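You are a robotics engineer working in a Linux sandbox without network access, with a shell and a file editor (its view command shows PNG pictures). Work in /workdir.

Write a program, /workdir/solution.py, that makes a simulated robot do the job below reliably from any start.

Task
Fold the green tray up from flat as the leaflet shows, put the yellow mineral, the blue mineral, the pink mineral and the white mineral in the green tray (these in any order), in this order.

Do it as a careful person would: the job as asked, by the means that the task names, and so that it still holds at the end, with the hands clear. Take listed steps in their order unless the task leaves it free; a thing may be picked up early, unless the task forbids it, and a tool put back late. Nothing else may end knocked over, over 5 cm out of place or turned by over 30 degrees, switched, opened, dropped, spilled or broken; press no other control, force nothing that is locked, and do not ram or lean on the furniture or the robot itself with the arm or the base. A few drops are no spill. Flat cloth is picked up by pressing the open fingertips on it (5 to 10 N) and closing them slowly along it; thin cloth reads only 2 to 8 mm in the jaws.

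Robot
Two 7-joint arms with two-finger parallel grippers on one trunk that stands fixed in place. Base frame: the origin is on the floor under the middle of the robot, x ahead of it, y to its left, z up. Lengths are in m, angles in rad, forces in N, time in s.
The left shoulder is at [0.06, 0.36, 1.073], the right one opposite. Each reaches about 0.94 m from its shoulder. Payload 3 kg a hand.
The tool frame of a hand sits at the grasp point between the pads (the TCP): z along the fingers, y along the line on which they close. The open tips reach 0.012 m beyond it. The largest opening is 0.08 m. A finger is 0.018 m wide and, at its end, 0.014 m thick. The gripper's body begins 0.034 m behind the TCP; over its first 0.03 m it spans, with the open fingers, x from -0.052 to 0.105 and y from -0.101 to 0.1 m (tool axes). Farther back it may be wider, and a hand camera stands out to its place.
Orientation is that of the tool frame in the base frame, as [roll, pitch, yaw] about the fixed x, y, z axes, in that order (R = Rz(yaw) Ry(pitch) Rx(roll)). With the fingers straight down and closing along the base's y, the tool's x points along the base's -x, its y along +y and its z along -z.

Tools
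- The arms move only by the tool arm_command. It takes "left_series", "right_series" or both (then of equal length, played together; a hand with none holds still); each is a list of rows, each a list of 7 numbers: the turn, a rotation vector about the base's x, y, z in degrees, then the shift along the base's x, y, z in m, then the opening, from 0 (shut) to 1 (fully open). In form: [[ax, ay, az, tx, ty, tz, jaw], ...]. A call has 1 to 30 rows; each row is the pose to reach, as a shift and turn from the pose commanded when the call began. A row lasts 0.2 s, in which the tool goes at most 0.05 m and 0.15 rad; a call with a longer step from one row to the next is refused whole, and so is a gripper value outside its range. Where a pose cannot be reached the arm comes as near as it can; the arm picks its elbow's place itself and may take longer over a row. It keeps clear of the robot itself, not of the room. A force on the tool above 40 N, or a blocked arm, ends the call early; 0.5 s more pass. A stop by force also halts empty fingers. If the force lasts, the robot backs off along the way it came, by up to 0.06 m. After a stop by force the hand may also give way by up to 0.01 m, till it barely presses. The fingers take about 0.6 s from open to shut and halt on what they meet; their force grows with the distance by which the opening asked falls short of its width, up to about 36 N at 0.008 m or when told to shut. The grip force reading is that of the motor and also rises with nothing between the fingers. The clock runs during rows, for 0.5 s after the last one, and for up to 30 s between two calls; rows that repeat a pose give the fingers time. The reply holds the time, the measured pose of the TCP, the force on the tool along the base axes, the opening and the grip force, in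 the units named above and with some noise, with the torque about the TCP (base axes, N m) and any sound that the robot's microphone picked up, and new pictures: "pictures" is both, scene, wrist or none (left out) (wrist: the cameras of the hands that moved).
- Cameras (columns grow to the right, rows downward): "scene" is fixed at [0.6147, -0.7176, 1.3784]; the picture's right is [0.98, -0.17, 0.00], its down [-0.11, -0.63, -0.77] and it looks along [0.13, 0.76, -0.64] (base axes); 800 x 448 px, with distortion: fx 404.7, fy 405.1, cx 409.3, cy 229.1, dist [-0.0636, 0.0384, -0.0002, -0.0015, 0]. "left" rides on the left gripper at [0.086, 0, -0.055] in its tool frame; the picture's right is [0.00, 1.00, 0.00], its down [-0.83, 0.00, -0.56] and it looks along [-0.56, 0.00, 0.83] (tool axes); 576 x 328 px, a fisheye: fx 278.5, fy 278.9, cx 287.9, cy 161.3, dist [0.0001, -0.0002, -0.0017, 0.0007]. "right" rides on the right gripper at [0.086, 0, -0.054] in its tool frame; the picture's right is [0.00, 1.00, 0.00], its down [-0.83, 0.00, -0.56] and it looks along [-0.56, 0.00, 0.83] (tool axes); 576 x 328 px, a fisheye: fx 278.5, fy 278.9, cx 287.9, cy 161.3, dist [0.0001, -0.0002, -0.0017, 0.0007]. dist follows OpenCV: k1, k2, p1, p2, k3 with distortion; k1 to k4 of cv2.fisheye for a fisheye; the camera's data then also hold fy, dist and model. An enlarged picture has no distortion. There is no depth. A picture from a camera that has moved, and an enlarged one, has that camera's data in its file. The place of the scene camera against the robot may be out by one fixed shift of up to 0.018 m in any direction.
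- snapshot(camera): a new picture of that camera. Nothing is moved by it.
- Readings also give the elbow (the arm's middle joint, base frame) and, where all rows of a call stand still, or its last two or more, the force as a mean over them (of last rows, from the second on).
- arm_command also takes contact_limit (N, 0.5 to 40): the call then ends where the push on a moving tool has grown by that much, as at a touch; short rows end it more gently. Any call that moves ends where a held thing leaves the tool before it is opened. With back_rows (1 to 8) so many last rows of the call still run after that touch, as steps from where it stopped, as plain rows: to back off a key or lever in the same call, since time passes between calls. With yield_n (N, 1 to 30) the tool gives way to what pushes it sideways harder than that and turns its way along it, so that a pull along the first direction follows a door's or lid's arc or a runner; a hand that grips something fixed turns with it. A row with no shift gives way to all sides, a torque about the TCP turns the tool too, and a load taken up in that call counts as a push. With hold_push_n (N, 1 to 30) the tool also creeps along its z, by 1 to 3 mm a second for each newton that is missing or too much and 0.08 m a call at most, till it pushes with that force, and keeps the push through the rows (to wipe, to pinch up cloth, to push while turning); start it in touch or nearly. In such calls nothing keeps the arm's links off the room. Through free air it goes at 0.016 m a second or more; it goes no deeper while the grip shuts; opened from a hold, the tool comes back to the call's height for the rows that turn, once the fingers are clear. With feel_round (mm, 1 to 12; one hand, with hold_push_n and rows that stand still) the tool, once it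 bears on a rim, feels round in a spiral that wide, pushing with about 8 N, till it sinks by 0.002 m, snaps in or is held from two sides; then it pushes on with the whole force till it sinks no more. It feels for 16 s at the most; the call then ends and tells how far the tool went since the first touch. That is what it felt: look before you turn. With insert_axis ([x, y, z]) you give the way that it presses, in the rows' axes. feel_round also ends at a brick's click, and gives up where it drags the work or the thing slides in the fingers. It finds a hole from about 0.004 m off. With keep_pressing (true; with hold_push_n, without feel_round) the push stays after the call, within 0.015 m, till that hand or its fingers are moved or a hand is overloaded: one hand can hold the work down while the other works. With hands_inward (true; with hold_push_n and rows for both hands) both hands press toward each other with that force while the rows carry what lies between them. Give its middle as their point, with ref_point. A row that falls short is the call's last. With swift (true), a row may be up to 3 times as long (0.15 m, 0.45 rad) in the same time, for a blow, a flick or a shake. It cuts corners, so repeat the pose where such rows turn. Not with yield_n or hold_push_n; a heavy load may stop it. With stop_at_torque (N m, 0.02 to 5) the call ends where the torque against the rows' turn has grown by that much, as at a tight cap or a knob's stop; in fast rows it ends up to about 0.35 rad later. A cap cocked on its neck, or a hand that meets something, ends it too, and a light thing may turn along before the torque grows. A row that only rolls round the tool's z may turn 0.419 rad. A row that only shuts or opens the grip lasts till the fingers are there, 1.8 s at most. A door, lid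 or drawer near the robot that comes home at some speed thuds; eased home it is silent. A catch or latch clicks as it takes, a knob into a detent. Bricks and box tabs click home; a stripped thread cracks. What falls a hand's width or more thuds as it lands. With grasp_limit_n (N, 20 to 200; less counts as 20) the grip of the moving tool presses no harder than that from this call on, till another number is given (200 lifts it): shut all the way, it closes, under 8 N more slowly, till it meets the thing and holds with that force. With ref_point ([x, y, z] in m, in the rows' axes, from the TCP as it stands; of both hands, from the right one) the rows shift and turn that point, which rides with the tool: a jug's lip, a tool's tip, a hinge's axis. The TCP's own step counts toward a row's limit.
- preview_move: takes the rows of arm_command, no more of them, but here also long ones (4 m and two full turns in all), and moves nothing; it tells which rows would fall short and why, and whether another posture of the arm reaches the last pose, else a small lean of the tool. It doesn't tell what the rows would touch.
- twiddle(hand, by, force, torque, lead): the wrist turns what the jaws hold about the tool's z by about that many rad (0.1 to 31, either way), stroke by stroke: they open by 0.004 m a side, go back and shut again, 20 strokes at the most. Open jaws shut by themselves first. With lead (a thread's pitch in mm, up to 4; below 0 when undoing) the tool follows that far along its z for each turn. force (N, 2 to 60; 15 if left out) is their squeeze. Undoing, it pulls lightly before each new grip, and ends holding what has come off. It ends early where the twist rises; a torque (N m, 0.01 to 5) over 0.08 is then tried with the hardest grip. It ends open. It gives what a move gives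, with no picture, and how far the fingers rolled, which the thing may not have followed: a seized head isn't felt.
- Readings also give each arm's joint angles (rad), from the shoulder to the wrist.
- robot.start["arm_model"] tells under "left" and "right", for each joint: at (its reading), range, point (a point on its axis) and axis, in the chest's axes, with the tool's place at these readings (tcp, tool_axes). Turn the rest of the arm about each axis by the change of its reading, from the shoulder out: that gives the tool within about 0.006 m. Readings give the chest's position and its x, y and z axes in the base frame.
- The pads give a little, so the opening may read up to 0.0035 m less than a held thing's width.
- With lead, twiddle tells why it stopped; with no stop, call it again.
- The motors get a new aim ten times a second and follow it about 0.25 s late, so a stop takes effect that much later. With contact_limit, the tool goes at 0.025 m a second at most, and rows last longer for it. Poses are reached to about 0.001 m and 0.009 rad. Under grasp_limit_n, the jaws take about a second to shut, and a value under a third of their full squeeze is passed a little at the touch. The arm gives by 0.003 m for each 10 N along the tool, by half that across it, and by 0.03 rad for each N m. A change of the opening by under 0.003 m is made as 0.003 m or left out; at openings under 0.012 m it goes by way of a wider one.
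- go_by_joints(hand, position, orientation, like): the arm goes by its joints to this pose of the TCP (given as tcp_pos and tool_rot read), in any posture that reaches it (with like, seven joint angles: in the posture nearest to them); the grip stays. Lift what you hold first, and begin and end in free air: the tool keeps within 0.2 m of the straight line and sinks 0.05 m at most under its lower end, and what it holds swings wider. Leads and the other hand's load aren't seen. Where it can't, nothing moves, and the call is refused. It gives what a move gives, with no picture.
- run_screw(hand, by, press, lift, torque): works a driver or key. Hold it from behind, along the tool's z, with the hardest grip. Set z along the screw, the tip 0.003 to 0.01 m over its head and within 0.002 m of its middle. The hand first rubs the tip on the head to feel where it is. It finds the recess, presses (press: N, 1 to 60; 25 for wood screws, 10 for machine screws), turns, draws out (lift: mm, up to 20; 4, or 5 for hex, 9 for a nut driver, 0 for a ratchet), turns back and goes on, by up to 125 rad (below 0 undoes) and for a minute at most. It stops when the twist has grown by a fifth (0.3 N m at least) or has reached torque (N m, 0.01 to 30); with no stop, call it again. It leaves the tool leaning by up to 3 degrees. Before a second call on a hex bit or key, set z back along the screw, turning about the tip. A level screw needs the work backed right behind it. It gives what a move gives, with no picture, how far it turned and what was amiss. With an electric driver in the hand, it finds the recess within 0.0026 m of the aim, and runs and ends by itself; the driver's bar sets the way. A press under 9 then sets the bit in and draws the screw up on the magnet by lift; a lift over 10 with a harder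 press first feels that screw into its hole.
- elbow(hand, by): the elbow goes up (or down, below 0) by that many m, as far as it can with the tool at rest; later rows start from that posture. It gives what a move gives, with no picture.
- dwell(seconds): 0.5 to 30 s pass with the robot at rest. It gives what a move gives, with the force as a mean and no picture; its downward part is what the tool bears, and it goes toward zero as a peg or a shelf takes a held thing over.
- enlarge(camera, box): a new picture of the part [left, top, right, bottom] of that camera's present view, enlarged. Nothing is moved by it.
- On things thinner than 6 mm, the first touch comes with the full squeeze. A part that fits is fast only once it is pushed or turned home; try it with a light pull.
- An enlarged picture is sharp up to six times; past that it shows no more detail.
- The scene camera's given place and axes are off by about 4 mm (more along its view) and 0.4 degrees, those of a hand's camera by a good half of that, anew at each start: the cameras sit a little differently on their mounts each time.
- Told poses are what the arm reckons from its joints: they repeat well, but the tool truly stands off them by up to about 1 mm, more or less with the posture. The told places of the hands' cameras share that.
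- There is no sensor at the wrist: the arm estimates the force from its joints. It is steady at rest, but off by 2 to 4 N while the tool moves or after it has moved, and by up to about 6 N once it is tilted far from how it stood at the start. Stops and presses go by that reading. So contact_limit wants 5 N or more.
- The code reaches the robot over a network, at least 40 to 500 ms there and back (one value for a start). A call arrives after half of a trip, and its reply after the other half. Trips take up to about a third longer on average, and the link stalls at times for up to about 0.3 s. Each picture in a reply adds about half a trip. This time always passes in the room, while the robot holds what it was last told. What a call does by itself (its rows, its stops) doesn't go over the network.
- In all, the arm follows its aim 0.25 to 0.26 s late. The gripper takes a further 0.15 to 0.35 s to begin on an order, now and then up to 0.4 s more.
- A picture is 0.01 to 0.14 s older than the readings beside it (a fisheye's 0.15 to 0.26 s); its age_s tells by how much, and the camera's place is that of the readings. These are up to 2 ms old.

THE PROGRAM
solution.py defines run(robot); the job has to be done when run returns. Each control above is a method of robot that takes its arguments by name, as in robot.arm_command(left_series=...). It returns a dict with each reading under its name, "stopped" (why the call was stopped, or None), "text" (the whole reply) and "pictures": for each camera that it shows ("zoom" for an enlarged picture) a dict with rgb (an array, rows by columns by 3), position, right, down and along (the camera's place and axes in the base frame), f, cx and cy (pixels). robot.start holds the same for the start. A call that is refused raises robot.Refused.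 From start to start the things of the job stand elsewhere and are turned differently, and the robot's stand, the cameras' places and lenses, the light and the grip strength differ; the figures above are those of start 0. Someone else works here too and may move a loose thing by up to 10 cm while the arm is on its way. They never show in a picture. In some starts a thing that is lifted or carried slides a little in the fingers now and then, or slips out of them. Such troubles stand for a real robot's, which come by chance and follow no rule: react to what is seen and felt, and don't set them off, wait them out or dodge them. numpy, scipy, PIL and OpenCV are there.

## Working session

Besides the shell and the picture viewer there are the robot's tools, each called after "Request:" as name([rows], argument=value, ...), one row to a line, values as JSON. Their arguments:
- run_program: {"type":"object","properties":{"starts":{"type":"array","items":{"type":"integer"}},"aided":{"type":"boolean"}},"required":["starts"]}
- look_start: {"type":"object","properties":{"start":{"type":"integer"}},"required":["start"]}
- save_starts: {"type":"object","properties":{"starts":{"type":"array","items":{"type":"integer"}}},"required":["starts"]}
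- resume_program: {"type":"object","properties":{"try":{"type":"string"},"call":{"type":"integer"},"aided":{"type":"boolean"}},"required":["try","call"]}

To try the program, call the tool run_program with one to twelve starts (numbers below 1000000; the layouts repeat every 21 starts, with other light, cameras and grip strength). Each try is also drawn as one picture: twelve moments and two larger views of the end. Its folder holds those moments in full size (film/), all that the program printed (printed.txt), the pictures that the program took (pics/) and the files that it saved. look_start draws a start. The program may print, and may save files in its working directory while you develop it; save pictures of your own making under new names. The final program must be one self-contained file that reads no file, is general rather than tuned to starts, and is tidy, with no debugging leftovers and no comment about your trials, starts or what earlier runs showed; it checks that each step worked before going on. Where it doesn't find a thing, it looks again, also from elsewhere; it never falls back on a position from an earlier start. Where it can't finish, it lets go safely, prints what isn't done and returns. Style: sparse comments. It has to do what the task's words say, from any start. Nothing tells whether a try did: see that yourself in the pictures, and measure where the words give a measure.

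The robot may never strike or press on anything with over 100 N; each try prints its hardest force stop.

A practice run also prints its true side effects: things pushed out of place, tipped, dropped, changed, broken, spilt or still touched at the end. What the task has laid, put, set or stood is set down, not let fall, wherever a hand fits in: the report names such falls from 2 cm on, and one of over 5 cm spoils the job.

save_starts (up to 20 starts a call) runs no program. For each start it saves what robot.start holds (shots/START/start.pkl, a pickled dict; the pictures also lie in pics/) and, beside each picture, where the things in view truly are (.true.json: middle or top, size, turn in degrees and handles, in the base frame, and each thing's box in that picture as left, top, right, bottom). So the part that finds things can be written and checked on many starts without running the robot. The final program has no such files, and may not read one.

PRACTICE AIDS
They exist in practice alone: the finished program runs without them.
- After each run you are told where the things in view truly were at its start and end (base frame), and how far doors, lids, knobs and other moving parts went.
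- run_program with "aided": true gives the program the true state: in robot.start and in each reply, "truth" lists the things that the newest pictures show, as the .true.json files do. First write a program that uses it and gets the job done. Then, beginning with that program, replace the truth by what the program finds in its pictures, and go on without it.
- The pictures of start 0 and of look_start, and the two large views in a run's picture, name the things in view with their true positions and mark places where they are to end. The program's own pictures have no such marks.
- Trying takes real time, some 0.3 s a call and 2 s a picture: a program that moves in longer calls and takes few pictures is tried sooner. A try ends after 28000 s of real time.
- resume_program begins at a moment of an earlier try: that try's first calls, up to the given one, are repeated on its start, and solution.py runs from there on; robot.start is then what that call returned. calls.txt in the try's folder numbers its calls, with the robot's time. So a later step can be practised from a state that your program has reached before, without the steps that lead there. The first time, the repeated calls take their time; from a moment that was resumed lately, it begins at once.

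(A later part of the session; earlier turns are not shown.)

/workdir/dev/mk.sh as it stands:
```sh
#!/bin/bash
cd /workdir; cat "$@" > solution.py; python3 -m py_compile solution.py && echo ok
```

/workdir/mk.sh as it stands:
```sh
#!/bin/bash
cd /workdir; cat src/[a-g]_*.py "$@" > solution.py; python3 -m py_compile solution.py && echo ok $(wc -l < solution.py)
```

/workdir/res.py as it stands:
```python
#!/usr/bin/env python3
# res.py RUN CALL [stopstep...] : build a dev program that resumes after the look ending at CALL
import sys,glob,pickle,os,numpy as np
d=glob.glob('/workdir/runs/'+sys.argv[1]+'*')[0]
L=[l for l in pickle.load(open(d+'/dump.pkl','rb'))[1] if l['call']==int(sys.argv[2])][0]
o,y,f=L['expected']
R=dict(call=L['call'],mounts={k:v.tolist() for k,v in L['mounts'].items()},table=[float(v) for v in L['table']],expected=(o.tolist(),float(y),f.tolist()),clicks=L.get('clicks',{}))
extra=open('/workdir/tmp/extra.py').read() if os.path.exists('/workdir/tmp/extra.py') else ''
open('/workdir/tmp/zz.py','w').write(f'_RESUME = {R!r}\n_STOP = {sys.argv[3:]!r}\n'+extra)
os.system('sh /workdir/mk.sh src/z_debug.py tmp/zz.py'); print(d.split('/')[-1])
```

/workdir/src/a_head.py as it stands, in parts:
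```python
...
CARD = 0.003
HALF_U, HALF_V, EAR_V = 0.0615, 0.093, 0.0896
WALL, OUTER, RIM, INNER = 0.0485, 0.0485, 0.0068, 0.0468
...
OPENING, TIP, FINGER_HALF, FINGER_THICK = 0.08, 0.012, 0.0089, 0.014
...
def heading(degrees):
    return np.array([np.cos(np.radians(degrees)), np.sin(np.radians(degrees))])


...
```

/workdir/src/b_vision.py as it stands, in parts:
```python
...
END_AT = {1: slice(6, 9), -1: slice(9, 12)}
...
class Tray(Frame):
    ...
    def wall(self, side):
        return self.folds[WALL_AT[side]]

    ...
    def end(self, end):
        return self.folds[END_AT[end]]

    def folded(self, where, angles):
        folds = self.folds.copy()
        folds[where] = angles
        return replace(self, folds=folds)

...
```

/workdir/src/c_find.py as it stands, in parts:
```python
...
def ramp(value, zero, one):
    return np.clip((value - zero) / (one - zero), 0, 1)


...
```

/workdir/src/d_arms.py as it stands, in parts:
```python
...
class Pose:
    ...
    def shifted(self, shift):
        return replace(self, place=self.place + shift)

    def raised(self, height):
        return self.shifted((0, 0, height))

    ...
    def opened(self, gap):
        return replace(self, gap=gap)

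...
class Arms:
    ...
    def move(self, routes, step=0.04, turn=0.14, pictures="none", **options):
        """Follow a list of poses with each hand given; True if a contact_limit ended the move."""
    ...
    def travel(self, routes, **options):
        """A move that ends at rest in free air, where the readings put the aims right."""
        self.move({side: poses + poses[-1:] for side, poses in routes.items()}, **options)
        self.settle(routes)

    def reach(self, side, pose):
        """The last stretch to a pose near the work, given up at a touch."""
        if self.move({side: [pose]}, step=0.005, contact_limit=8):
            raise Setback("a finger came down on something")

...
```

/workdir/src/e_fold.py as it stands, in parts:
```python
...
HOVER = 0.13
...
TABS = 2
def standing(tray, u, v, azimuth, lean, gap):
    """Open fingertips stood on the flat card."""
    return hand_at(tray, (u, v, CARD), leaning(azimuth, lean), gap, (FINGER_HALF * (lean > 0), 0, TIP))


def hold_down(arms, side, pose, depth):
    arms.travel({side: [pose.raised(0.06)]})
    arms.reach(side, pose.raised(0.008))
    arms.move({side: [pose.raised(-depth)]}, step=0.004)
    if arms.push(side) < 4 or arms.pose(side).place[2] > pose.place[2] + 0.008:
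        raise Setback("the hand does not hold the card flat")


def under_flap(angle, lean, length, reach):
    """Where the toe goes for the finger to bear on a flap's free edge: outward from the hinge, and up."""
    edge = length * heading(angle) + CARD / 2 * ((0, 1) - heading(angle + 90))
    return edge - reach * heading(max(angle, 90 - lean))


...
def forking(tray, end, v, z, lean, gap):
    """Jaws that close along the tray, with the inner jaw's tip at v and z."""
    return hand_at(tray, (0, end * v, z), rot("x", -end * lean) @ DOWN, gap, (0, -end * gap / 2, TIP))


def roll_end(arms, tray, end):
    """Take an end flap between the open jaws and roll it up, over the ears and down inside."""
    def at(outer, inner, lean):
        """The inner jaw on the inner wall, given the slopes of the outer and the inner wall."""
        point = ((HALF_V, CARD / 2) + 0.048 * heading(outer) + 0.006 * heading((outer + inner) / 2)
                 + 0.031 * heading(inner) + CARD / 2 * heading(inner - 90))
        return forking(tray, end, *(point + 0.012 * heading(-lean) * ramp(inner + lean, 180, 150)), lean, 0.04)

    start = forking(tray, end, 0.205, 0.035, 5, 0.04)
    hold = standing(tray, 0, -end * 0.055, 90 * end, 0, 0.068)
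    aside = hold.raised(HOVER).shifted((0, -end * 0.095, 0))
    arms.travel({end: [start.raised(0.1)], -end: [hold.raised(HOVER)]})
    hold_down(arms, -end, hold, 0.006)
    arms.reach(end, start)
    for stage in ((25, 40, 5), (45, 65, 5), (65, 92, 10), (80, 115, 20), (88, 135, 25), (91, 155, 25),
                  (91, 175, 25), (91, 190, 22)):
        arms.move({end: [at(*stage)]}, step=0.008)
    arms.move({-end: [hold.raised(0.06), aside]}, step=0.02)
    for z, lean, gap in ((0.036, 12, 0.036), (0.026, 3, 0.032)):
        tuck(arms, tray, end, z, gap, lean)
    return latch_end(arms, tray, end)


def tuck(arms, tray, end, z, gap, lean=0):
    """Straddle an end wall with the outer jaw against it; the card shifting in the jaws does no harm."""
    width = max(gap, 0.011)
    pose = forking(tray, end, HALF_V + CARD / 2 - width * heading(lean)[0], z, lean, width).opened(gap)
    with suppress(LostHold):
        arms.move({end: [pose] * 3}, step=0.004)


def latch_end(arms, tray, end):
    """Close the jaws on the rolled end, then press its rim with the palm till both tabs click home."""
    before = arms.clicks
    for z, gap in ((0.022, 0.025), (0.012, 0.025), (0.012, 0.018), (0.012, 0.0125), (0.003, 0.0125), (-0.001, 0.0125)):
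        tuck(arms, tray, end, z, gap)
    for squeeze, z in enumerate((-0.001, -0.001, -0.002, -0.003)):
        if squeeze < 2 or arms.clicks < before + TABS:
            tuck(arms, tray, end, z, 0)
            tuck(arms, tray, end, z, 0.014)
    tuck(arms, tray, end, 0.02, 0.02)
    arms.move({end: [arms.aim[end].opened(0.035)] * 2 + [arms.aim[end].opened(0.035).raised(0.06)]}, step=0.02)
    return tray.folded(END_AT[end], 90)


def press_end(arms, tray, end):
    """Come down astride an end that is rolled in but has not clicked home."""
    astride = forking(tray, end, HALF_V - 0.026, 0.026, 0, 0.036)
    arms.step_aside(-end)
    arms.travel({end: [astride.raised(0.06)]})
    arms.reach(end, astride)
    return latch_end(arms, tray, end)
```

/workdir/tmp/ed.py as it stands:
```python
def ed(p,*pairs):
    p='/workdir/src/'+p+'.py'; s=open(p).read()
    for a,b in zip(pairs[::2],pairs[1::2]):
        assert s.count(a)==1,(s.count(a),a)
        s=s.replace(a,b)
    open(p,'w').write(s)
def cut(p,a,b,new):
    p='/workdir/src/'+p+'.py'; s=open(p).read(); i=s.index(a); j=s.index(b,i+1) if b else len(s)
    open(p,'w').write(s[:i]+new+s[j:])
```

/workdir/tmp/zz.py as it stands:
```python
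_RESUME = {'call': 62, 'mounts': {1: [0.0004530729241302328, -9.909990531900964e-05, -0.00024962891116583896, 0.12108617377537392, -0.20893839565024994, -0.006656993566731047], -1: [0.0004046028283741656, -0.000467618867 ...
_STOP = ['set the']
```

Request:
run_program(starts=[5,13,11,1], aided=true)

```text
start 5: the program ran to its end; ended at 886 s after 305 calls; force stops 0; side effects: none; picture: runs/046_start5/film.png
truly, at the start (base frame, m): green tray middle [0.734, -0.029, 0.741], turned -101.0 degrees; yellow mineral middle [0.587, 0.151, 0.758], turned -57.0 degrees; green tray inside top [0.738, -0.03, 0.743], turned -101.0 degrees; blue mineral middle [0.892, 0.123, 0.759], turned -85.0 degrees; pink mineral middle [0.6, -0.26, 0.759], turned -123.0 degrees; white mineral middle [0.747, -0.314, 0.759], turned -39.0 degrees; green tray right inner wall middle [0.7, -0.197, 0.741], turned to 0.0 degrees (shut 90.0, open 0.0); green tray right front ear middle [0.629, -0.127, 0.741], turned to 0.0 degrees (shut 90.0, open 0.0); green tray right wall top middle [0.706, -0.171, 0.741], turned to 0.0 degrees (shut 90.0, open 0.0); green tray left front ear middle [0.674, 0.102, 0.741], turned to 0.0 degrees (shut 90.0, open 0.0); green tray right outer wall middle [0.711, -0.144, 0.741], turned to 0.0 degrees (shut 90.0, open 0.0); green tray left inner wall middle [0.768, 0.139, 0.741], turned to 0.0 degrees (shut 90.0, open 0.0); green tray left wall top middle [0.762, 0.113, 0.741], turned to 0.0 degrees (shut 90.0, open 0.0); green tray left outer wall middle [0.757, 0.086, 0.741], turned to 0.0 degrees (shut 90.0, open 0.0); green tray right back ear middle [0.794, -0.16, 0.741], turned to 0.0 degrees (shut 90.0, open 0.0); green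 tray front wall middle [0.65, -0.012, 0.741], turned to 0.0 degrees (shut 90.0, open 0.0)
truly, at the end (base frame, m): green tray middle [0.615, -0.042, 0.741], turned -91.0 degrees; yellow mineral middle [0.641, -0.043, 0.761], turned -90.0 degrees; green tray inside top [0.619, -0.042, 0.743], turned -91.0 degrees; blue mineral middle [0.588, -0.04, 0.762], turned 1.0 degrees; pink mineral middle [0.614, -0.092, 0.762], turned -1.0 degrees; white mineral middle [0.617, 0.006, 0.762], turned 89.0 degrees; green tray right wall top middle [0.614, -0.132, 0.79], turned to 89.4 degrees (shut 90.0, open 0.0); green tray left wall top middle [0.616, 0.048, 0.79], turned to 87.3 degrees (shut 90.0, open 0.0); green tray right outer wall middle [0.614, -0.135, 0.766], turned to 89.4 degrees (shut 90.0, open 0.0); green tray right inner wall middle [0.614, -0.128, 0.766], turned to 89.7 degrees (shut 90.0, open 0.0); green tray left outer wall middle [0.616, 0.052, 0.766], turned to 89.4 degrees (shut 90.0, open 0.0); green tray left inner wall middle [0.616, 0.045, 0.766], turned to 91.8 degrees (shut 90.0, open 0.0); green tray front wall middle [0.553, -0.041, 0.766], turned to 89.4 degrees (shut 90.0, open 0.0); green tray back wall middle [0.677, -0.043, 0.766], turned to 89.4 degrees (shut 90.0, open 0.0)
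truly, parts that move: green tray right inner wall turns from 90 (shut) to 0 (open) degrees: 0 at the start, 0 to 108.1 on the way, 89.7 at the end; green tray right front ear turns from 90 (shut) to 0 (open) degrees: 0 at the start, -18.1 to 155.7 on the way, 89.5 at the end; green tray right wall top turns from 90 (shut) to 0 (open) degrees: 0 at the start, 0 to 98.8 on the way, 89.4 at the end; green tray left front ear turns from 90 (shut) to 0 (open) degrees: 0 at the start, -18.1 to 155.8 on the way, 89.5 at the end; green tray right outer wall turns from 90 (shut) to 0 (open) degrees: 0 at the start, 0 to 90.6 on the way, 89.4 at the end; green tray left inner wall turns from 90 (shut) to 0 (open) degrees: 0 at the start, 0 to 109.1 on the way, 91.8 at the end; green tray left wall top turns from 90 (shut) to 0 (open) degrees: 0 at the start, 0 to 98.2 on the way, 87.3 at the end; green tray left outer wall turns from 90 (shut) to 0 (open) degrees: 0 at the start, 0 to 91.4 on the way, 89.4 at the end
Trying to put the yellow mineral in the tray: the jaws have not got its base.
Trying to put the blue mineral in the tray: what the hand held got away.
The tray is folded and holds all four minerals.

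start 13: the program ran to its end; ended at 828 s after 285 calls; force stops 0; side effects: none; picture: runs/046_start13/film.png
truly, at the start (base frame, m): green tray middle [0.702, -0.057, 0.741], turned -119.0 degrees; yellow mineral middle [0.58, 0.211, 0.758], turned -121.0 degrees; green tray inside top [0.706, -0.059, 0.743], turned -119.0 degrees; blue mineral middle [0.742, 0.236, 0.759], turned -111.0 degrees; pink mineral middle [0.715, -0.324, 0.759], turned -99.0 degrees; white mineral middle [0.649, -0.312, 0.759], turned -55.0 degrees; green tray right inner wall middle [0.62, -0.208, 0.741], turned to 0.0 degrees (shut 90.0, open 0.0); green tray right wall top middle [0.633, -0.184, 0.741], turned to 0.0 degrees (shut 90.0, open 0.0); green tray left front ear middle [0.684, 0.086, 0.741], turned to 0.0 degrees (shut 90.0, open 0.0); green tray right back ear middle [0.721, -0.2, 0.741], turned to 0.0 degrees (shut 90.0, open 0.0); green tray right outer wall middle [0.646, -0.16, 0.741], turned to 0.0 degrees (shut 90.0, open 0.0); green tray front wall middle [0.627, -0.016, 0.741], turned to 0.0 degrees (shut 90.0, open 0.0); green tray right front ear middle [0.572, -0.12, 0.741], turned to 0.0 degrees (shut 90.0, open 0.0); green tray left outer wall middle [0.758, 0.046, 0.741], turned to 0.0 degrees (shut 90.0, open 0.0); green tray left wall top middle [0.771, 0.07, 0.741], turned to 0.0 degrees (shut 90.0, open 0.0); green tray left inner wall middle [0.784, 0.094, 0.741], turned to 0.0 degrees (shut 90.0, open 0.0)
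truly, at the end (base frame, m): green tray middle [0.616, -0.042, 0.741], turned -88.0 degrees; yellow mineral middle [0.634, -0.043, 0.761], turned -80.0 degrees; green tray inside top [0.62, -0.041, 0.743], turned -88.0 degrees; blue mineral middle [0.585, -0.043, 0.762], turned -88.0 degrees; pink mineral middle [0.617, -0.091, 0.762], turned -85.0 degrees; white mineral middle [0.614, 0.01, 0.762], turned 3.0 degrees; green tray right wall top middle [0.619, -0.132, 0.79], turned to 88.6 degrees (shut 90.0, open 0.0); green tray left wall top middle [0.612, 0.049, 0.789], turned to 90.7 degrees (shut 90.0, open 0.0); green tray right outer wall middle [0.619, -0.135, 0.766], turned to 89.4 degrees (shut 90.0, open 0.0); green tray right inner wall middle [0.619, -0.128, 0.766], turned to 90.5 degrees (shut 90.0, open 0.0); green tray left outer wall middle [0.612, 0.052, 0.766], turned to 89.4 degrees (shut 90.0, open 0.0); green tray left inner wall middle [0.613, 0.045, 0.766], turned to 88.4 degrees (shut 90.0, open 0.0); green tray front wall middle [0.554, -0.044, 0.766], turned to 89.4 degrees (shut 90.0, open 0.0); green tray back wall middle [0.677, -0.039, 0.766], turned to 89.4 degrees (shut 90.0, open 0.0)
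truly, parts that move: green tray right inner wall turns from 90 (shut) to 0 (open) degrees: 0 at the start, 0 to 108.4 on the way, 90.5 at the end; green tray right wall top turns from 90 (shut) to 0 (open) degrees: 0 at the start, 0 to 99.3 on the way, 88.6 at the end; green tray left front ear turns from 90 (shut) to 0 (open) degrees: 0 at the start, -18 to 155.5 on the way, 89.5 at the end; green tray right back ear turns from 90 (shut) to 0 (open) degrees: 0 at the start, -20.4 to 150.6 on the way, 89.5 at the end; green tray right outer wall turns from 90 (shut) to 0 (open) degrees: 0 at the start, 0 to 90.6 on the way, 89.4 at the end; green tray front wall turns from 90 (shut) to 0 (open) degrees: 0 at the start, -0.3 to 142.4 on the way, 89.4 at the end; green tray right front ear turns from 90 (shut) to 0 (open) degrees: 0 at the start, -18 to 155.7 on the way, 89.5 at the end; green tray left outer wall turns from 90 (shut) to 0 (open) degrees: 0 at the start, 0 to 91 on the way, 89.4 at the end
Trying to put the yellow mineral in the tray: the jaws have not got its base.
The tray is folded and holds all four minerals.

start 11: the program ran to its end; ended at 910 s after 314 calls; force stops 1, the hardest at 40 N; side effects: none; picture: runs/046_start11/film.png
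truly, at the start (base frame, m): green tray middle [0.728, -0.083, 0.741], turned -68.0 degrees; yellow mineral middle [0.592, 0.172, 0.758], turned -103.0 degrees; green tray inside top [0.732, -0.082, 0.743], turned -68.0 degrees; blue mineral middle [0.635, 0.266, 0.759], turned -121.0 degrees; pink mineral middle [0.61, -0.329, 0.759], turned -108.0 degrees; white mineral middle [0.909, -0.311, 0.759], turned -48.0 degrees; green tray right front ear middle [0.695, -0.223, 0.741], turned to 0.0 degrees (shut 90.0, open 0.0); green tray left inner wall middle [0.663, 0.075, 0.741], turned to 0.0 degrees (shut 90.0, open 0.0); green tray front wall middle [0.649, -0.116, 0.741], turned to 0.0 degrees (shut 90.0, open 0.0); green tray left wall top middle [0.673, 0.051, 0.741], turned to 0.0 degrees (shut 90.0, open 0.0); green tray left outer wall middle [0.684, 0.025, 0.741], turned to 0.0 degrees (shut 90.0, open 0.0); green tray right outer wall middle [0.773, -0.192, 0.741], turned to 0.0 degrees (shut 90.0, open 0.0); green tray right wall top middle [0.784, -0.217, 0.741], turned to 0.0 degrees (shut 90.0, open 0.0); green tray left front ear middle [0.606, -0.007, 0.741], turned to 0.0 degrees (shut 90.0, open 0.0); green tray left back ear middle [0.762, 0.057, 0.741], turned to 0.0 degrees (shut 90.0, open 0.0); green tray right inner wall middle [0.794, -0.242, 0.741], turned to 0.0 degrees (shut 90.0, open 0.0)
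truly, at the end (base frame, m): green tray middle [0.614, -0.051, 0.741], turned -90.0 degrees; yellow mineral middle [0.635, -0.051, 0.761], turned -89.0 degrees; green tray inside top [0.618, -0.051, 0.743], turned -90.0 degrees; blue mineral middle [0.581, -0.05, 0.762], turned -90.0 degrees; pink mineral middle [0.615, -0.101, 0.762], turned 0.0 degrees; white mineral middle [0.615, -0.004, 0.762], turned 1.0 degrees; green tray right wall top middle [0.613, -0.141, 0.79], turned to 90.3 degrees (shut 90.0, open 0.0); green tray left wall top middle [0.614, 0.039, 0.79], turned to 84.3 degrees (shut 90.0, open 0.0); green tray right outer wall middle [0.613, -0.145, 0.766], turned to 89.4 degrees (shut 90.0, open 0.0); green tray right inner wall middle [0.613, -0.137, 0.766], turned to 88.9 degrees (shut 90.0, open 0.0); green tray left outer wall middle [0.614, 0.043, 0.766], turned to 89.4 degrees (shut 90.0, open 0.0); green tray left inner wall middle [0.614, 0.035, 0.767], turned to 94.8 degrees (shut 90.0, open 0.0); green tray front wall middle [0.552, -0.051, 0.766], turned to 89.4 degrees (shut 90.0, open 0.0); green tray back wall middle [0.676, -0.051, 0.766], turned to 89.4 degrees (shut 90.0, open 0.0)
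truly, parts that move: green tray right front ear turns from 90 (shut) to 0 (open) degrees: 0 at the start, -21.2 to 153.8 on the way, 89.5 at the end; green tray left inner wall turns from 90 (shut) to 0 (open) degrees: 0 at the start, 0 to 108.8 on the way, 94.8 at the end; green tray front wall turns from 90 (shut) to 0 (open) degrees: 0 at the start, -0.3 to 143.6 on the way, 89.4 at the end; green tray left wall top turns from 90 (shut) to 0 (open) degrees: 0 at the start, 0 to 85.7 on the way, 84.3 at the end; green tray left outer wall turns from 90 (shut) to 0 (open) degrees: 0 at the start, 0 to 92.9 on the way, 89.4 at the end; green tray right outer wall turns from 90 (shut) to 0 (open) degrees: 0 at the start, 0 to 90.6 on the way, 89.4 at the end; green tray right wall top turns from 90 (shut) to 0 (open) degrees: 0 at the start, 0 to 98.9 on the way, 90.3 at the end; green tray left front ear turns from 90 (shut) to 0 (open) degrees: 0 at the start, -21.2 to 155.4 on the way, 89.5 at the end
Trying to roll the left end in: a hand met something.
The tray is folded and holds all four minerals.

start 1: the program ran to its end; ended at 859 s after 291 calls; force stops 0; side effects: none; picture: runs/046_start1/film.png
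truly, at the start (base frame, m): green tray middle [0.68, -0.069, 0.741], turned -61.0 degrees; yellow mineral middle [0.555, 0.264, 0.758], turned -85.0 degrees; green tray inside top [0.683, -0.067, 0.743], turned -61.0 degrees; blue mineral middle [0.811, 0.196, 0.759], turned -123.0 degrees; pink mineral middle [0.612, -0.345, 0.759], turned -78.0 degrees; white mineral middle [0.711, -0.302, 0.759], turned -62.0 degrees; green tray right front ear middle [0.663, -0.212, 0.741], turned to 0.0 degrees (shut 90.0, open 0.0); green tray right inner wall middle [0.763, -0.219, 0.741], turned to 0.0 degrees (shut 90.0, open 0.0); green tray right wall top middle [0.75, -0.196, 0.741], turned to 0.0 degrees (shut 90.0, open 0.0); green tray left inner wall middle [0.596, 0.081, 0.741], turned to 0.0 degrees (shut 90.0, open 0.0); green tray right outer wall middle [0.737, -0.172, 0.741], turned to 0.0 degrees (shut 90.0, open 0.0); green tray left back ear middle [0.696, 0.074, 0.741], turned to 0.0 degrees (shut 90.0, open 0.0); green tray front wall middle [0.605, -0.111, 0.741], turned to 0.0 degrees (shut 90.0, open 0.0); green tray left wall top middle [0.609, 0.057, 0.741], turned to 0.0 degrees (shut 90.0, open 0.0); green tray left outer wall middle [0.622, 0.033, 0.741], turned to 0.0 degrees (shut 90.0, open 0.0); green tray left front ear middle [0.549, -0.008, 0.741], turned to 0.0 degrees (shut 90.0, open 0.0)
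truly, at the end (base frame, m): green tray middle [0.621, -0.041, 0.741], turned -90.0 degrees; yellow mineral middle [0.648, -0.039, 0.761], turned -89.0 degrees; green tray inside top [0.625, -0.041, 0.743], turned -90.0 degrees; blue mineral middle [0.594, -0.039, 0.762], turned -91.0 degrees; pink mineral middle [0.622, -0.088, 0.762], turned -1.0 degrees; white mineral middle [0.623, 0.006, 0.762], turned 0.0 degrees; green tray right wall top middle [0.621, -0.131, 0.789], turned to 91.5 degrees (shut 90.0, open 0.0); green tray left wall top middle [0.622, 0.049, 0.79], turned to 89.1 degrees (shut 90.0, open 0.0); green tray right outer wall middle [0.621, -0.134, 0.766], turned to 89.4 degrees (shut 90.0, open 0.0); green tray right inner wall middle [0.621, -0.127, 0.766], turned to 87.6 degrees (shut 90.0, open 0.0); green tray left outer wall middle [0.622, 0.053, 0.766], turned to 89.4 degrees (shut 90.0, open 0.0); green tray left inner wall middle [0.622, 0.046, 0.766], turned to 90.1 degrees (shut 90.0, open 0.0); green tray front wall middle [0.56, -0.041, 0.766], turned to 89.4 degrees (shut 90.0, open 0.0); green tray back wall middle [0.683, -0.041, 0.766], turned to 89.4 degrees (shut 90.0, open 0.0)
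truly, parts that move: green tray right front ear turns from 90 (shut) to 0 (open) degrees: 0 at the start, -20.1 to 154.8 on the way, 89.5 at the end; green tray right inner wall turns from 90 (shut) to 0 (open) degrees: 0 at the start, 0 to 107.4 on the way, 87.6 at the end; green tray right wall top turns from 90 (shut) to 0 (open) degrees: 0 at the start, 0 to 99.5 on the way, 91.5 at the end; green tray left inner wall turns from 90 (shut) to 0 (open) degrees: 0 at the start, 0 to 108.1 on the way, 90.1 at the end; green tray right outer wall turns from 90 (shut) to 0 (open) degrees: 0 at the start, 0 to 90.6 on the way, 89.4 at the end; green tray left back ear turns from 90 (shut) to 0 (open) degrees: 0 at the start, -20 to 151.9 on the way, 89.5 at the end; green tray front wall turns from 90 (shut) to 0 (open) degrees: 0 at the start, -0.3 to 143.1 on the way, 89.4 at the end; green tray left wall top turns from 90 (shut) to 0 (open) degrees: 0 at the start, 0 to 99.3 on the way, 89.1 at the end
Trying to put the yellow mineral in the tray: the jaws have not got its base.
The tray is folded and holds all four minerals.
```

```bash
cd /workdir; cp src/z_debug.py /tmp/; git init -q . 2>/dev/null; git add src lg.py res.py mk.sh >/dev/null 2>&1; git -c user.name=a -c user.email=a@b commit -qm "first whole runs" ; ./lg.py 046 | grep -vE "^(slide|raise back wall #[0-9]+ > [-0-9.,]+ B=|set tray)" | sed 's/ V4//; s/ > 0\.[0-9]*,-0\.[0-9]*,-\?[0-9]*//' | cut -c1-200
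```

```text
== 046_start1
top,front,right,left=0.7400,0.5151,-0.4596,0.3804
move yellow aside #13 aim 6 6.0 [0.5 1.4] 1.0
move pink aside #24 aim 12 12.0 [-0.5  0.3] 0.0
crease back wall #57 B=26/24
raise front wall #68 F=85/85 LF=-9/-8 RF=-7
fold left ears in #106 LF=91/90 LB=92/91
fold right ears in #123 ERR-0.1,2.6,-0.2 RF=92/92 RB=91/90
crease left end #141 Lo=33/34 Lt=10/8
roll left end in #156 [#176 lost] [#182 click, click] Lo=86/89 Lt=90/89 Li=89/90
crease right end #186 Ro=35/38 Rt=9/1
roll right end in #201 [#220 lost] [#221 lost] [#222 click, click] Ro=88/89 Rt=90/92 Ri=90/88
put yellow in tray #232 aim -42 -42.0 [0.1 2.4] -41.0
put yellow in tray #243 aim -3 -2.0 [0.5 0.7] -2.0
put blue in tray #255 aim -33 -24.0 [ 0.6 -0.7] 0.0
put pink in tray #267 aim 0 0.0 [-1.5  0.3] 0.0
put white in tray #279 aim 27 26.0 [2.7 1.4] -1.0
done #291
== 046_start11
top,front,right,left=0.7403,0.5106,-0.4610,0.3810
move white aside #13 aim 42 24.0 [1.4 0.3] 0.0
move yellow aside #24 aim -15 -14.0 [ 3.7 -0.1] -2.0
move blue aside #35 aim -30 -30.0 [ 6.2 -0.1] 1.0
move pink aside #46 aim -18 -18.0 [ 1.  -0.4] 0.0
crease back wall #78 B=20/24
raise front wall #89 F=85/85 LF=-9/-9 RF=-9
fold left ears in #127 LF=93/93 LB=91/90
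fold right ears in #145 RF=91/92 RB=89/89
crease left end #163 Lo=34/35 Lt=11/9
roll left end in #177 [#183 40N]
roll left end in #189 [#215 click, click] F=87 Lo=86/89 Lt=91/84 Li=90/95
crease right end #220 Ro=36/38 Rt=9/1
roll right end in #235 [#255 lost] [#256 click, click] Ro=87/89 Rt=89/90 Ri=89/89
put yellow in tray #265 aim -27 -26.0 [1.6 0.3] -28.0
put blue in tray #278 aim 0 0.0 [6.9 1.4] -1.0 LF=101/90
put pink in tray #290 aim 0 0.0 [1. 1.] 0.0 LF=103/90
put white in tray #302 aim 0 0.0 [3.3 1.7] -3.0 LF=104/90 Lt=95/84
done #314
== 046_start13
top,front,right,left=0.7401,0.5106,-0.4604,0.3776
move yellow aside #13 aim -33 -32.0 [ 1.7 -1.8] -2.0
move white aside #24 aim 33 32.0 [ 2.  -0.2] -2.0
crease back wall #49 B=25/24
raise front wall #60 F=84/85 LF=-7/-7
fold left ears in #98 LF=92/92 LB=89/89
fold right ears in #115 RF=93/93 RB=90/90
crease left end #133 Lo=33/32 Lt=11/14
roll left end in #147 [#167 lost] [#171 click, click] Lo=89/89 Lt=90/91 Li=90/88
crease right end #178 Ro=34/38 Rt=9/1
roll right end in #193 [#210 lost] [#213 lost] [#221 click, click] Ro=89/89 Rt=90/89 Ri=90/90
put yellow in tray #225 aim -45 -44.0 [ 1.  -0.4] 44.0
put yellow in tray #236 aim -24 -24.0 [ 1.3 -0.8] -27.0
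put blue in tray #249 aim -21 -20.0 [ 3.8 -2.1] 0.0
put pink in tray #261 aim -12 78.0 [ 0.  -0.1] -3.0
put white in tray #273 aim 0 0.0 [-2.6  0.6] -1.0
done #285
== 046_start5
top,front,right,left=0.7405,0.5123,-0.4600,0.3800
move blue aside #13 aim 3 2.0 [-1.3 -0.8] -2.0
move yellow aside #24 aim 33 32.0 [3.  0.6] 0.0
move pink aside #35 aim -33 -32.0 [1.4 0.2] 0.0
crease back wall #60 B=24/24
raise front wall #71 F=84/85 LF=-7/-7
fold left ears in #110 LF=92/93 LB=89/90
fold right ears in #127 RF=92/93 RB=90/89
crease left end #145 Lo=34/35 Lt=10/8
roll left end in #159 [#177 lost] [#178 lost] [#185 click, click] Lo=89/89 Lt=90/87 Li=92/92
crease right end #189 Ro=33/37 Rt=8/1
roll right end in #205 [#224 lost] [#229 click, click] Ro=88/89 Rt=89/89 Ri=90/90
put yellow in tray #235 aim -42 -42.0 [3.  1.3] -42.0
put yellow in tray #246 aim 0 0.0 [0.3 1.3] 0.0 LF=110/90
put blue in tray #258 aim 3 2.0 [-1.4  0.3] 2.0 [#264 lost] LF=110/90
put blue in tray #269 aim 18 18.0 [ 1.7 -0.8] -1.0 LF=110/90
put pink in tray #281 aim 0 0.0 [0.  0.6] 0.0 LF=110/90
put white in tray #293 aim -39 -38.0 [0.4 0.1] 0.0 LF=110/90
done #305bash: git: command not found
```

```bash
cd /workdir && cp -r src /tmp/src_046; f() { ./lg.py $1 $2 $3 | grep "^ #" | sed -E 's/ t=[0-9]+//; s/stopped in row ([0-9]+) \([a-z]+ hand\): (.{18}).*/STOP\1 \2/' | cut -c1-150; }; f 046_start11 178 218; echo; f 046_start13 208 223; echo; f 046_start5 174 187
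```

```text
 #178 L13 z=132.7 F=0,-0,-0 g=39.9 R13 z=133.3 F=0,-0,2 g=68.9 | 85 85 - 90 92 89 35 9 1 0 0 - @0.613,-0.039,0 t0 
 #179 R3 z=63.2 F=-2,-0,1 g=68.9 | 85 85 93 - 92 89 - 9 1 0 0 0 @0.613,-0.039,0 t0 
 #180 R11 z=11.8 F=-0,1,3 g=68.9 | 85 85 93 - 92 89 - 9 1 0 0 0 @0.613,-0.039,0 t0 
 #181 R4 z=3.2 F=-4,-2,17 g=69.0 | 85 85 93 - 92 89 - 9 1 0 0 0 @0.613,-0.039,0 t0 
 #182 L20 z=34.1 F=1,-1,0 g=39.9 (R 18) | 85 85 - - 92 89 35 9 1 0 0 0 @0.613,-0.039,0 t0 
 #183 L4 z=43.4 F=1,-0,1 g=39.9 | 85 85 - - 92 89 34 9 1 0 0 0 @0.613,-0.043,0 t0 STOP4 passed its limit a
 #184 L3 z=43.4 F=1,-0,2 g=54.9 | 85 85 - - 91 89 33 9 2 0 0 0 @0.613,-0.050,0 t0 
 #185 L5 z=102.8 F=1,-2,0 g=55.1 | 85 85 92 - 91 89 - 9 1 0 0 0 @0.613,-0.050,0 t0 
 #186 R3 z=3.4 F=0,1,2 g=79.7 | 81 82 92 - 91 89 - 9 1 0 0 0 @0.613,-0.050,-1 t0 
 #187 R5 z=62.6 F=0,-2,2 g=79.7 | 81 82 92 - 91 89 34 9 1 0 0 - @0.613,-0.050,-1 t0 
 #188 L13 z=217.9 F=1,-1,-1 g=80.1 R13 z=224.6 F=0,-0,2 g=79.7 | - - 92 90 91 89 34 9 1 0 0 0 @0.613,-0.050,-1 t0 
 #189 L14 z=303.8 F=1,-2,0 g=80.1 R14 z=302.8 F=0,-1,3 g=79.7 | - - 92 90 91 89 34 9 1 0 0 0 @0.613,-0.050,-1 t0 
 #190 L13 z=132.6 F=0,-0,-1 g=39.9 R13 z=132.6 F=-2,0,2 g=68.9 | 81 82 - 90 91 89 34 9 1 0 0 - @0.613,-0.050,-1 t0 
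 #191 R3 z=63.7 F=0,-1,1 g=68.9 | 81 82 92 - 91 89 - 9 1 0 0 0 @0.613,-0.050,-1 t0 
 #192 R11 z=11.2 F=0,-2,2 g=68.9 | 81 82 92 - 91 89 - 9 1 0 0 0 @0.613,-0.050,-1 t0 
 #193 R4 z=3.1 F=-6,-2,16 g=69.0 | 81 82 92 - 91 89 - 9 1 0 0 0 @0.613,-0.050,-1 t0 
 #194 L20 z=34.5 F=1,-2,2 g=39.9 (R 17) | 81 82 - - 91 89 34 9 1 0 0 0 @0.613,-0.050,-1 t0 
 #195 L4 z=43.4 F=-2,4,6 g=39.3 (R 16) | 81 82 - - 91 89 30 20 9 0 0 0 @0.613,-0.050,-1 t0 
 #196 L5 z=65.9 F=0,1,-1 g=39.9 (R 16) | 81 82 - 90 91 89 52 14 4 0 0 - @0.613,-0.050,-1 t0 
 #197 L4 z=76.8 F=0,1,1 g=39.9 (R 16) | 81 82 - 90 91 89 70 15 4 0 0 - @0.613,-0.050,-1 t0 
 #198 L4 z=72.5 F=1,1,1 g=39.9 (R 16) | 81 82 92 90 91 89 88 14 4 0 - - @0.613,-0.050,-1 t0 
 #199 L3 z=64.6 F=0,3,0 g=39.6 (R 15) | 81 82 109 110 91 89 93 28 12 0 - - @0.613,-0.050,-1 t0 
 #200 L3 z=59.9 F=0,3,1 g=39.8 (R 16) | 81 82 110 111 91 89 93 48 12 0 - - @0.613,-0.050,-1 t0 
 #201 L2 z=49.1 F=-1,0,4 g=39.9 (R 15) | 81 82 107 107 91 89 92 66 11 0 - - @0.613,-0.050,-1 t0 
 #202 L1 z=42.8 F=2,1,5 g=39.9 (R 15) | 81 82 100 100 91 89 92 74 18 0 - - @0.613,-0.050,-1 t0 
 #203 R10 z=133.4 F=-2,1,4 g=68.9 | 82 82 100 100 91 89 92 75 18 - 0 - @0.613,-0.050,-1 t0 
 #204 L5 z=33.0 F=1,-2,3 g=36.2 | 82 82 95 95 91 89 91 72 50 - 0 - @0.613,-0.050,-1 t0 
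 #205 L4 z=26.1 F=0,-0,1 g=30.8 | 83 83 92 92 91 89 89 74 66 - 0 - @0.614,-0.051,0 t0 
 #206 L4 z=23.0 F=1,-2,2 g=25.2 | 83 83 90 90 91 89 88 79 74 - 0 - @0.614,-0.051,0 t0 
 #207 L5 z=12.9 F=2,-1,2 g=25.2 | 84 84 90 90 91 89 89 86 73 - 0 - @0.614,-0.050,0 t0 
 #208 L3 z=13.2 F=2,-2,-0 g=17.7 | 84 84 89 89 91 89 89 78 91 - 0 - @0.614,-0.049,0 t0 
 #209 L3 z=12.9 F=2,-2,0 g=12.8 | 84 84 90 90 91 89 89 71 104 - 0 - @0.614,-0.050,0 t0 
 #210 L5 z=7.7 F=-1,1,8 g=12.9 | 84 84 90 90 91 89 90 71 105 - 0 - @0.614,-0.050,0 t0 
 #211 L3 z=7.6 F=-1,1,16 g=12.9 | 84 84 90 90 91 89 90 71 105 - 0 - @0.614,-0.050,0 t0 
 #212 L3 z=7.3 F=-0,2,17 g=10.9 | 84 84 90 90 91 89 90 71 107 - 0 - @0.614,-0.050,0 t1 
 #213 L3 z=7.6 F=-1,4,18 g=13.8 | 84 84 91 90 91 89 91 69 109 - 0 - @0.614,-0.050,0 t0 
 #214 L3 z=7.6 F=-2,2,16 g=9.2 | 84 84 90 90 91 89 90 72 108 - 0 - @0.614,-0.051,0 t0 
 #215 L3 z=5.9 F=2,0,12 g=14.3 | 88 88 91 90 91 89 90 84 95 - 0 - @0.614,-0.051,0 t0 heard: click, click
 #216 L8 z=20.6 F=1,-1,0 g=19.4 | 88 88 90 90 91 89 89 84 95 - 0 - @0.614,-0.051,0 t0 
 #217 L5 z=80.6 F=2,-1,-1 g=35.4 | 88 88 90 90 91 89 89 84 95 - 0 - @0.614,-0.051,0 t0 
 #218 L13 z=218.6 F=2,-1,1 g=80.1 R13 z=218.4 F=1,0,2 g=79.7 | - - 90 90 91 89 89 84 95 0 0 0 @0.614,-0.051,0 t0 

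 #208 R5 z=33.3 F=-1,1,4 g=36.4 | 88 88 - - 92 90 89 91 88 90 99 16 @0.616,-0.043,2 t0 
 #209 R4 z=26.8 F=-1,-0,4 g=30.4 | 88 88 - - 92 90 89 91 88 90 99 36 @0.616,-0.044,2 t0 
 #210 R4 z=23.8 F=0,2,2 g=25.6 | 88 88 - - 92 90 89 91 88 90 99 48 @0.616,-0.044,2 t0 STOP3 the held thing lef
 #211 R5 z=13.9 F=0,-0,5 g=25.6 | 88 88 - - 91 90 89 91 88 90 99 56 @0.616,-0.044,2 t0 
 #212 R3 z=13.2 F=2,2,5 g=19.6 | 88 88 - - 90 90 89 91 88 89 83 82 @0.616,-0.045,2 t0 
 #213 R3 z=13.0 F=-0,2,1 g=12.4 | 88 88 - - 90 90 89 91 88 90 71 104 @0.616,-0.044,2 t0 STOP3 the held thing lef
 #214 R5 z=6.6 F=1,-1,8 g=12.8 | 88 88 - - 90 90 89 91 88 90 71 104 @0.616,-0.044,2 t0 
 #215 R3 z=6.5 F=-2,-4,17 g=13.2 | 88 88 - - 90 90 89 91 88 90 71 104 @0.616,-0.044,2 t0 
 #216 R3 z=6.3 F=-3,-3,17 g=11.6 | 88 88 - - 90 90 89 91 88 90 71 106 @0.616,-0.044,2 t1 
 #217 R3 z=6.5 F=-2,-4,17 g=14.4 | 88 88 - - 90 90 89 91 88 90 70 106 @0.616,-0.044,2 t0 
 #218 R3 z=6.5 F=-2,-4,16 g=10.8 | 88 88 - - 90 90 89 91 88 90 70 108 @0.616,-0.043,2 t1 
 #219 R3 z=6.5 F=-3,-2,16 g=13.6 | 88 88 - - 90 90 89 91 88 90 70 108 @0.616,-0.043,2 t0 
 #220 R3 z=6.1 F=0,0,16 g=9.2 | 88 88 - - 90 90 89 91 88 90 74 106 @0.617,-0.042,2 t0 
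 #221 R3 z=4.4 F=0,0,12 g=14.4 | 89 89 - - 90 90 89 91 88 90 90 90 @0.617,-0.042,2 t0 heard: click, click
 #222 R8 z=19.7 F=-1,-0,-3 g=18.4 | 89 89 - - 90 90 89 91 88 89 89 90 @0.616,-0.042,2 t0 
 #223 R5 z=80.4 F=0,0,-1 g=35.2 | 89 89 - - 90 90 89 91 88 89 89 90 @0.616,-0.042,2 t0 

 #174 L5 z=33.5 F=-1,-1,4 g=36.1 | 86 85 94 90 92 89 90 95 21 - 0 - @0.614,-0.040,0 t0 
 #175 L4 z=26.8 F=0,1,4 g=31.4 | 86 86 93 90 92 89 90 98 37 - 0 - @0.614,-0.040,0 t0 
 #176 L4 z=23.2 F=-1,0,3 g=25.7 | 87 86 92 90 92 89 90 98 50 - 0 - @0.614,-0.040,0 t0 
 #177 L5 z=13.2 F=-1,0,-2 g=25.0 | 85 86 89 89 92 89 88 86 73 - 0 - @0.614,-0.040,0 t0 STOP5 the held thing lef
 #178 L3 z=13.2 F=-0,0,-1 g=17.5 | 85 86 90 90 92 89 90 70 108 - 0 - @0.613,-0.044,0 t0 STOP3 the held thing lef
 #179 L3 z=12.1 F=-0,-1,-1 g=12.6 | 85 86 90 90 92 89 90 70 107 - 0 - @0.613,-0.042,0 t0 
 #180 L5 z=7.3 F=-4,3,8 g=12.6 | 85 86 90 90 92 89 90 70 107 - 0 - @0.613,-0.042,0 t0 
 #181 L3 z=7.2 F=-5,3,17 g=12.6 | 85 86 90 90 92 89 90 70 107 - 0 - @0.613,-0.042,0 t0 
 #182 L3 z=7.1 F=-4,0,16 g=10.4 | 85 86 90 90 92 89 90 71 108 - 0 - @0.614,-0.042,0 t0 
 #183 L3 z=7.4 F=-5,4,18 g=14.3 | 85 86 90 90 92 89 90 69 109 - 0 - @0.614,-0.042,0 t0 
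 #184 L3 z=7.3 F=-3,0,17 g=9.3 | 85 86 90 90 92 89 90 73 108 - 0 - @0.614,-0.043,-1 t0 
 #185 L3 z=5.2 F=-2,-0,12 g=14.3 | 88 88 90 90 92 89 90 87 93 - 0 - @0.614,-0.043,-1 t0 heard: click, click
 #186 L8 z=20.5 F=-1,-0,0 g=18.3 | 88 88 90 90 92 89 89 87 92 - 0 - @0.613,-0.043,0 t0 
 #187 L5 z=80.5 F=0,0,-1 g=35.3 | 88 88 90 90 92 89 89 87 92 - 0 - @0.613,-0.043,0 t0 
```

```bash
cd /workdir && python3 - <<'EOF'
exec(open('/workdir/tmp/ed.py').read())
cut('e_fold','def roll_end(','def tuck(','''def roll_end(arms, tray, end):
    """With the back of the inner jaw, roll an end flap up, over the ears and down inside."""
    def under(angle, away=0):
        out, z = under_flap(angle, 20, OUTER + RIM + INNER, 0.012) + FINGER_THICK * heading(-20)
        return forking(tray, end, HALF_V + out + away, z, 20, 0.04)

    def over(outer, inner, lean):
        """The jaw on the inner wall, given the slopes of the outer and the inner wall."""
        point = ((HALF_V, CARD / 2) + 0.048 * heading(outer) + 0.006 * heading((outer + inner) / 2)
                 + 0.031 * heading(inner) + CARD / 2 * heading(inner - 90))
        return forking(tray, end, *(point + 0.012 * heading(-lean) * ramp(inner + lean, 180, 150)), lean, 0.04)

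    first = int(min(tray.end(end)[0], 45))
    start = under(first, 0.02)
    hold = standing(tray, 0, -end * 0.055, 90 * end, 0, 0.068)
    aside = hold.raised(HOVER).shifted((0, -end * 0.095, 0))
    arms.travel({end: [start.raised(0.07)], -end: [hold.raised(HOVER)]})
    hold_down(arms, -end, hold, 0.006)
    arms.reach(end, start)
    arms.move({end: [under(angle) for angle in range(first, 61, 5)]}, step=0.008)
    for stage in ((65, 92, 20), (80, 115, 20), (88, 135, 25), (91, 155, 25), (91, 175, 25), (91, 190, 22)):
        arms.move({end: [over(*stage)]}, step=0.008)
    arms.move({-end: [hold.raised(0.06), aside]}, step=0.02)
    for z, lean, gap in ((0.036, 12, 0.036), (0.026, 3, 0.032)):
        tuck(arms, tray, end, z, gap, lean)
    return latch_end(arms, tray, end)


''')
cut('e_fold','def latch_end(','def press_end(','''def latch_end(arms, tray, end):
    """Squeeze the rolled end till its tabs are over their slots, and let the palm press them home as the jaws ease."""
    before = arms.clicks
    for z, gap in ((0.022, 0.025), (0.012, 0.025), (0.012, 0.018), (0.012, 0.0125)):
        tuck(arms, tray, end, z, gap)
    for _ in range(6):
        home = arms.clicks >= before + TABS
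        for z, gap in ((0.006, 0.014), (0.006, 0), (-0.002, 0), (-0.002, 0.014)):
            tuck(arms, tray, end, z, gap)
        if home:
            break
    tuck(arms, tray, end, 0.02, 0.02)
    arms.move({end: [arms.aim[end].opened(0.035)] * 2 + [arms.aim[end].opened(0.035).raised(0.06)]}, step=0.02)
    return tray.folded(END_AT[end], 90)


''')
EOF
cat > f.sh <<'EOF'
#!/bin/bash
/workdir/lg.py $1 $2 $3 | grep "^ #" | sed -E 's/ t=[0-9]+//; s/stopped in row ([0-9]+) \([a-z]+ hand\): (.{18}).*/STOP\1 \2/' | cut -c1-${4:-150}
EOF
chmod +x f.sh; ./res.py 046_start11 177 "put"
```

```text
ok 1302
046_start11
```

Request:
resume_program(try="046_start11", call=177, aided=true)

```text
start 11: the program ran to its end; ended at 800 s after 102 calls; force stops 4, the hardest at 44 N; side effects: none; picture: runs/047_start11/film.png
truly, at the start (base frame, m): green tray middle [0.728, -0.083, 0.741], turned -68.0 degrees; yellow mineral middle [0.592, 0.172, 0.758], turned -103.0 degrees; green tray inside top [0.732, -0.082, 0.743], turned -68.0 degrees; blue mineral middle [0.635, 0.266, 0.759], turned -121.0 degrees; pink mineral middle [0.61, -0.329, 0.759], turned -108.0 degrees; white mineral middle [0.909, -0.311, 0.759], turned -48.0 degrees; green tray right front ear middle [0.695, -0.223, 0.741], turned to 0.0 degrees (shut 90.0, open 0.0); green tray left inner wall middle [0.663, 0.075, 0.741], turned to 0.0 degrees (shut 90.0, open 0.0); green tray front wall middle [0.649, -0.116, 0.741], turned to 0.0 degrees (shut 90.0, open 0.0); green tray left wall top middle [0.673, 0.051, 0.741], turned to 0.0 degrees (shut 90.0, open 0.0); green tray left outer wall middle [0.684, 0.025, 0.741], turned to 0.0 degrees (shut 90.0, open 0.0);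 green tray right outer wall middle [0.773, -0.192, 0.741], turned to 0.0 degrees (shut 90.0, open 0.0); green tray right wall top middle [0.784, -0.217, 0.741], turned to 0.0 degrees (shut 90.0, open 0.0); green tray left front ear middle [0.606, -0.007, 0.741], turned to 0.0 degrees (shut 90.0, open 0.0); green tray left back ear middle [0.762, 0.057, 0.741], turned to 0.0 degrees (shut 90.0, open 0.0); green tray right inner wall middle [0.794, -0.242, 0.741], turned to 0.0 degrees (shut 90.0, open 0.0)
truly, at the end (base frame, m): green tray middle [0.614, -0.058, 0.741], turned -90.0 degrees; yellow mineral middle [0.712, 0.229, 0.758], turned -89.0 degrees; green tray inside top [0.618, -0.058, 0.743], turned -90.0 degrees; blue mineral middle [0.709, 0.314, 0.759], turned -89.0 degrees; pink mineral middle [0.714, -0.357, 0.759], turned -90.0 degrees; white mineral middle [0.8, -0.331, 0.759], turned -87.0 degrees; green tray left inner wall middle [0.614, 0.053, 0.797], turned to 21.1 degrees (shut 90.0, open 0.0); green tray left wall top middle [0.614, 0.07, 0.776], turned to 69.7 degrees (shut 90.0, open 0.0); green tray right front ear middle [0.577, -0.148, 0.766], turned to 90.8 degrees (shut 90.0, open 0.0); green tray right back ear middle [0.65, -0.149, 0.766], turned to 88.3 degrees (shut 90.0, open 0.0); green tray right inner wall middle [0.614, -0.23, 0.742], turned to 0.6 degrees (shut 90.0, open 0.0); green tray right wall top middle [0.614, -0.203, 0.742], turned to 0.6 degrees (shut 90.0, open 0.0); green tray right outer wall middle [0.614, -0.176, 0.742], turned to 0.0 degrees (shut 90.0, open 0.0); green tray left outer wall middle [0.614, 0.053, 0.757], turned to 40.8 degrees (shut 90.0, open 0.0); green tray left front ear middle [0.577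, 0.031, 0.766], turned to 90.7 degrees (shut 90.0, open 0.0); green tray left back ear middle [0.65, 0.035, 0.766], turned to 83.2 degrees (shut 90.0, open 0.0)
truly, parts that move: green tray right front ear turns from 90 (shut) to 0 (open) degrees: 0 at the start, -21.2 to 153.8 on the way, 90.8 at the end; green tray left inner wall turns from 90 (shut) to 0 (open) degrees: 0 at the start, -12.2 to 102.1 on the way, 21.1 at the end; green tray front wall turns from 90 (shut) to 0 (open) degrees: 0 at the start, -0.3 to 143.6 on the way, 85.7 at the end; green tray left wall top turns from 90 (shut) to 0 (open) degrees: 0 at the start, 0 to 119.4 on the way, 69.7 at the end; green tray left outer wall turns from 90 (shut) to 0 (open) degrees: 0 at the start, 0 to 91.2 on the way, 40.8 at the end; green tray right outer wall turns from 90 (shut) to 0 (open) degrees: 0 at the start, 0 to 2.6 on the way, 0 at the end; green tray right wall top turns from 90 (shut) to 0 (open) degrees: 0 at the start, 0 to 0.8 on the way, 0.6 at the end; green tray left front ear turns from 90 (shut) to 0 (open) degrees: 0 at the start, -21.2 to 155.4 on the way, 90.7 at the end
Trying to roll the left end in: a hand met something.
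Trying to roll the left end in: a hand met something.
Trying to roll the left end in: a hand met something.
Trying to roll the left end in: a hand met something.
Not done: cannot roll the left end in.
```

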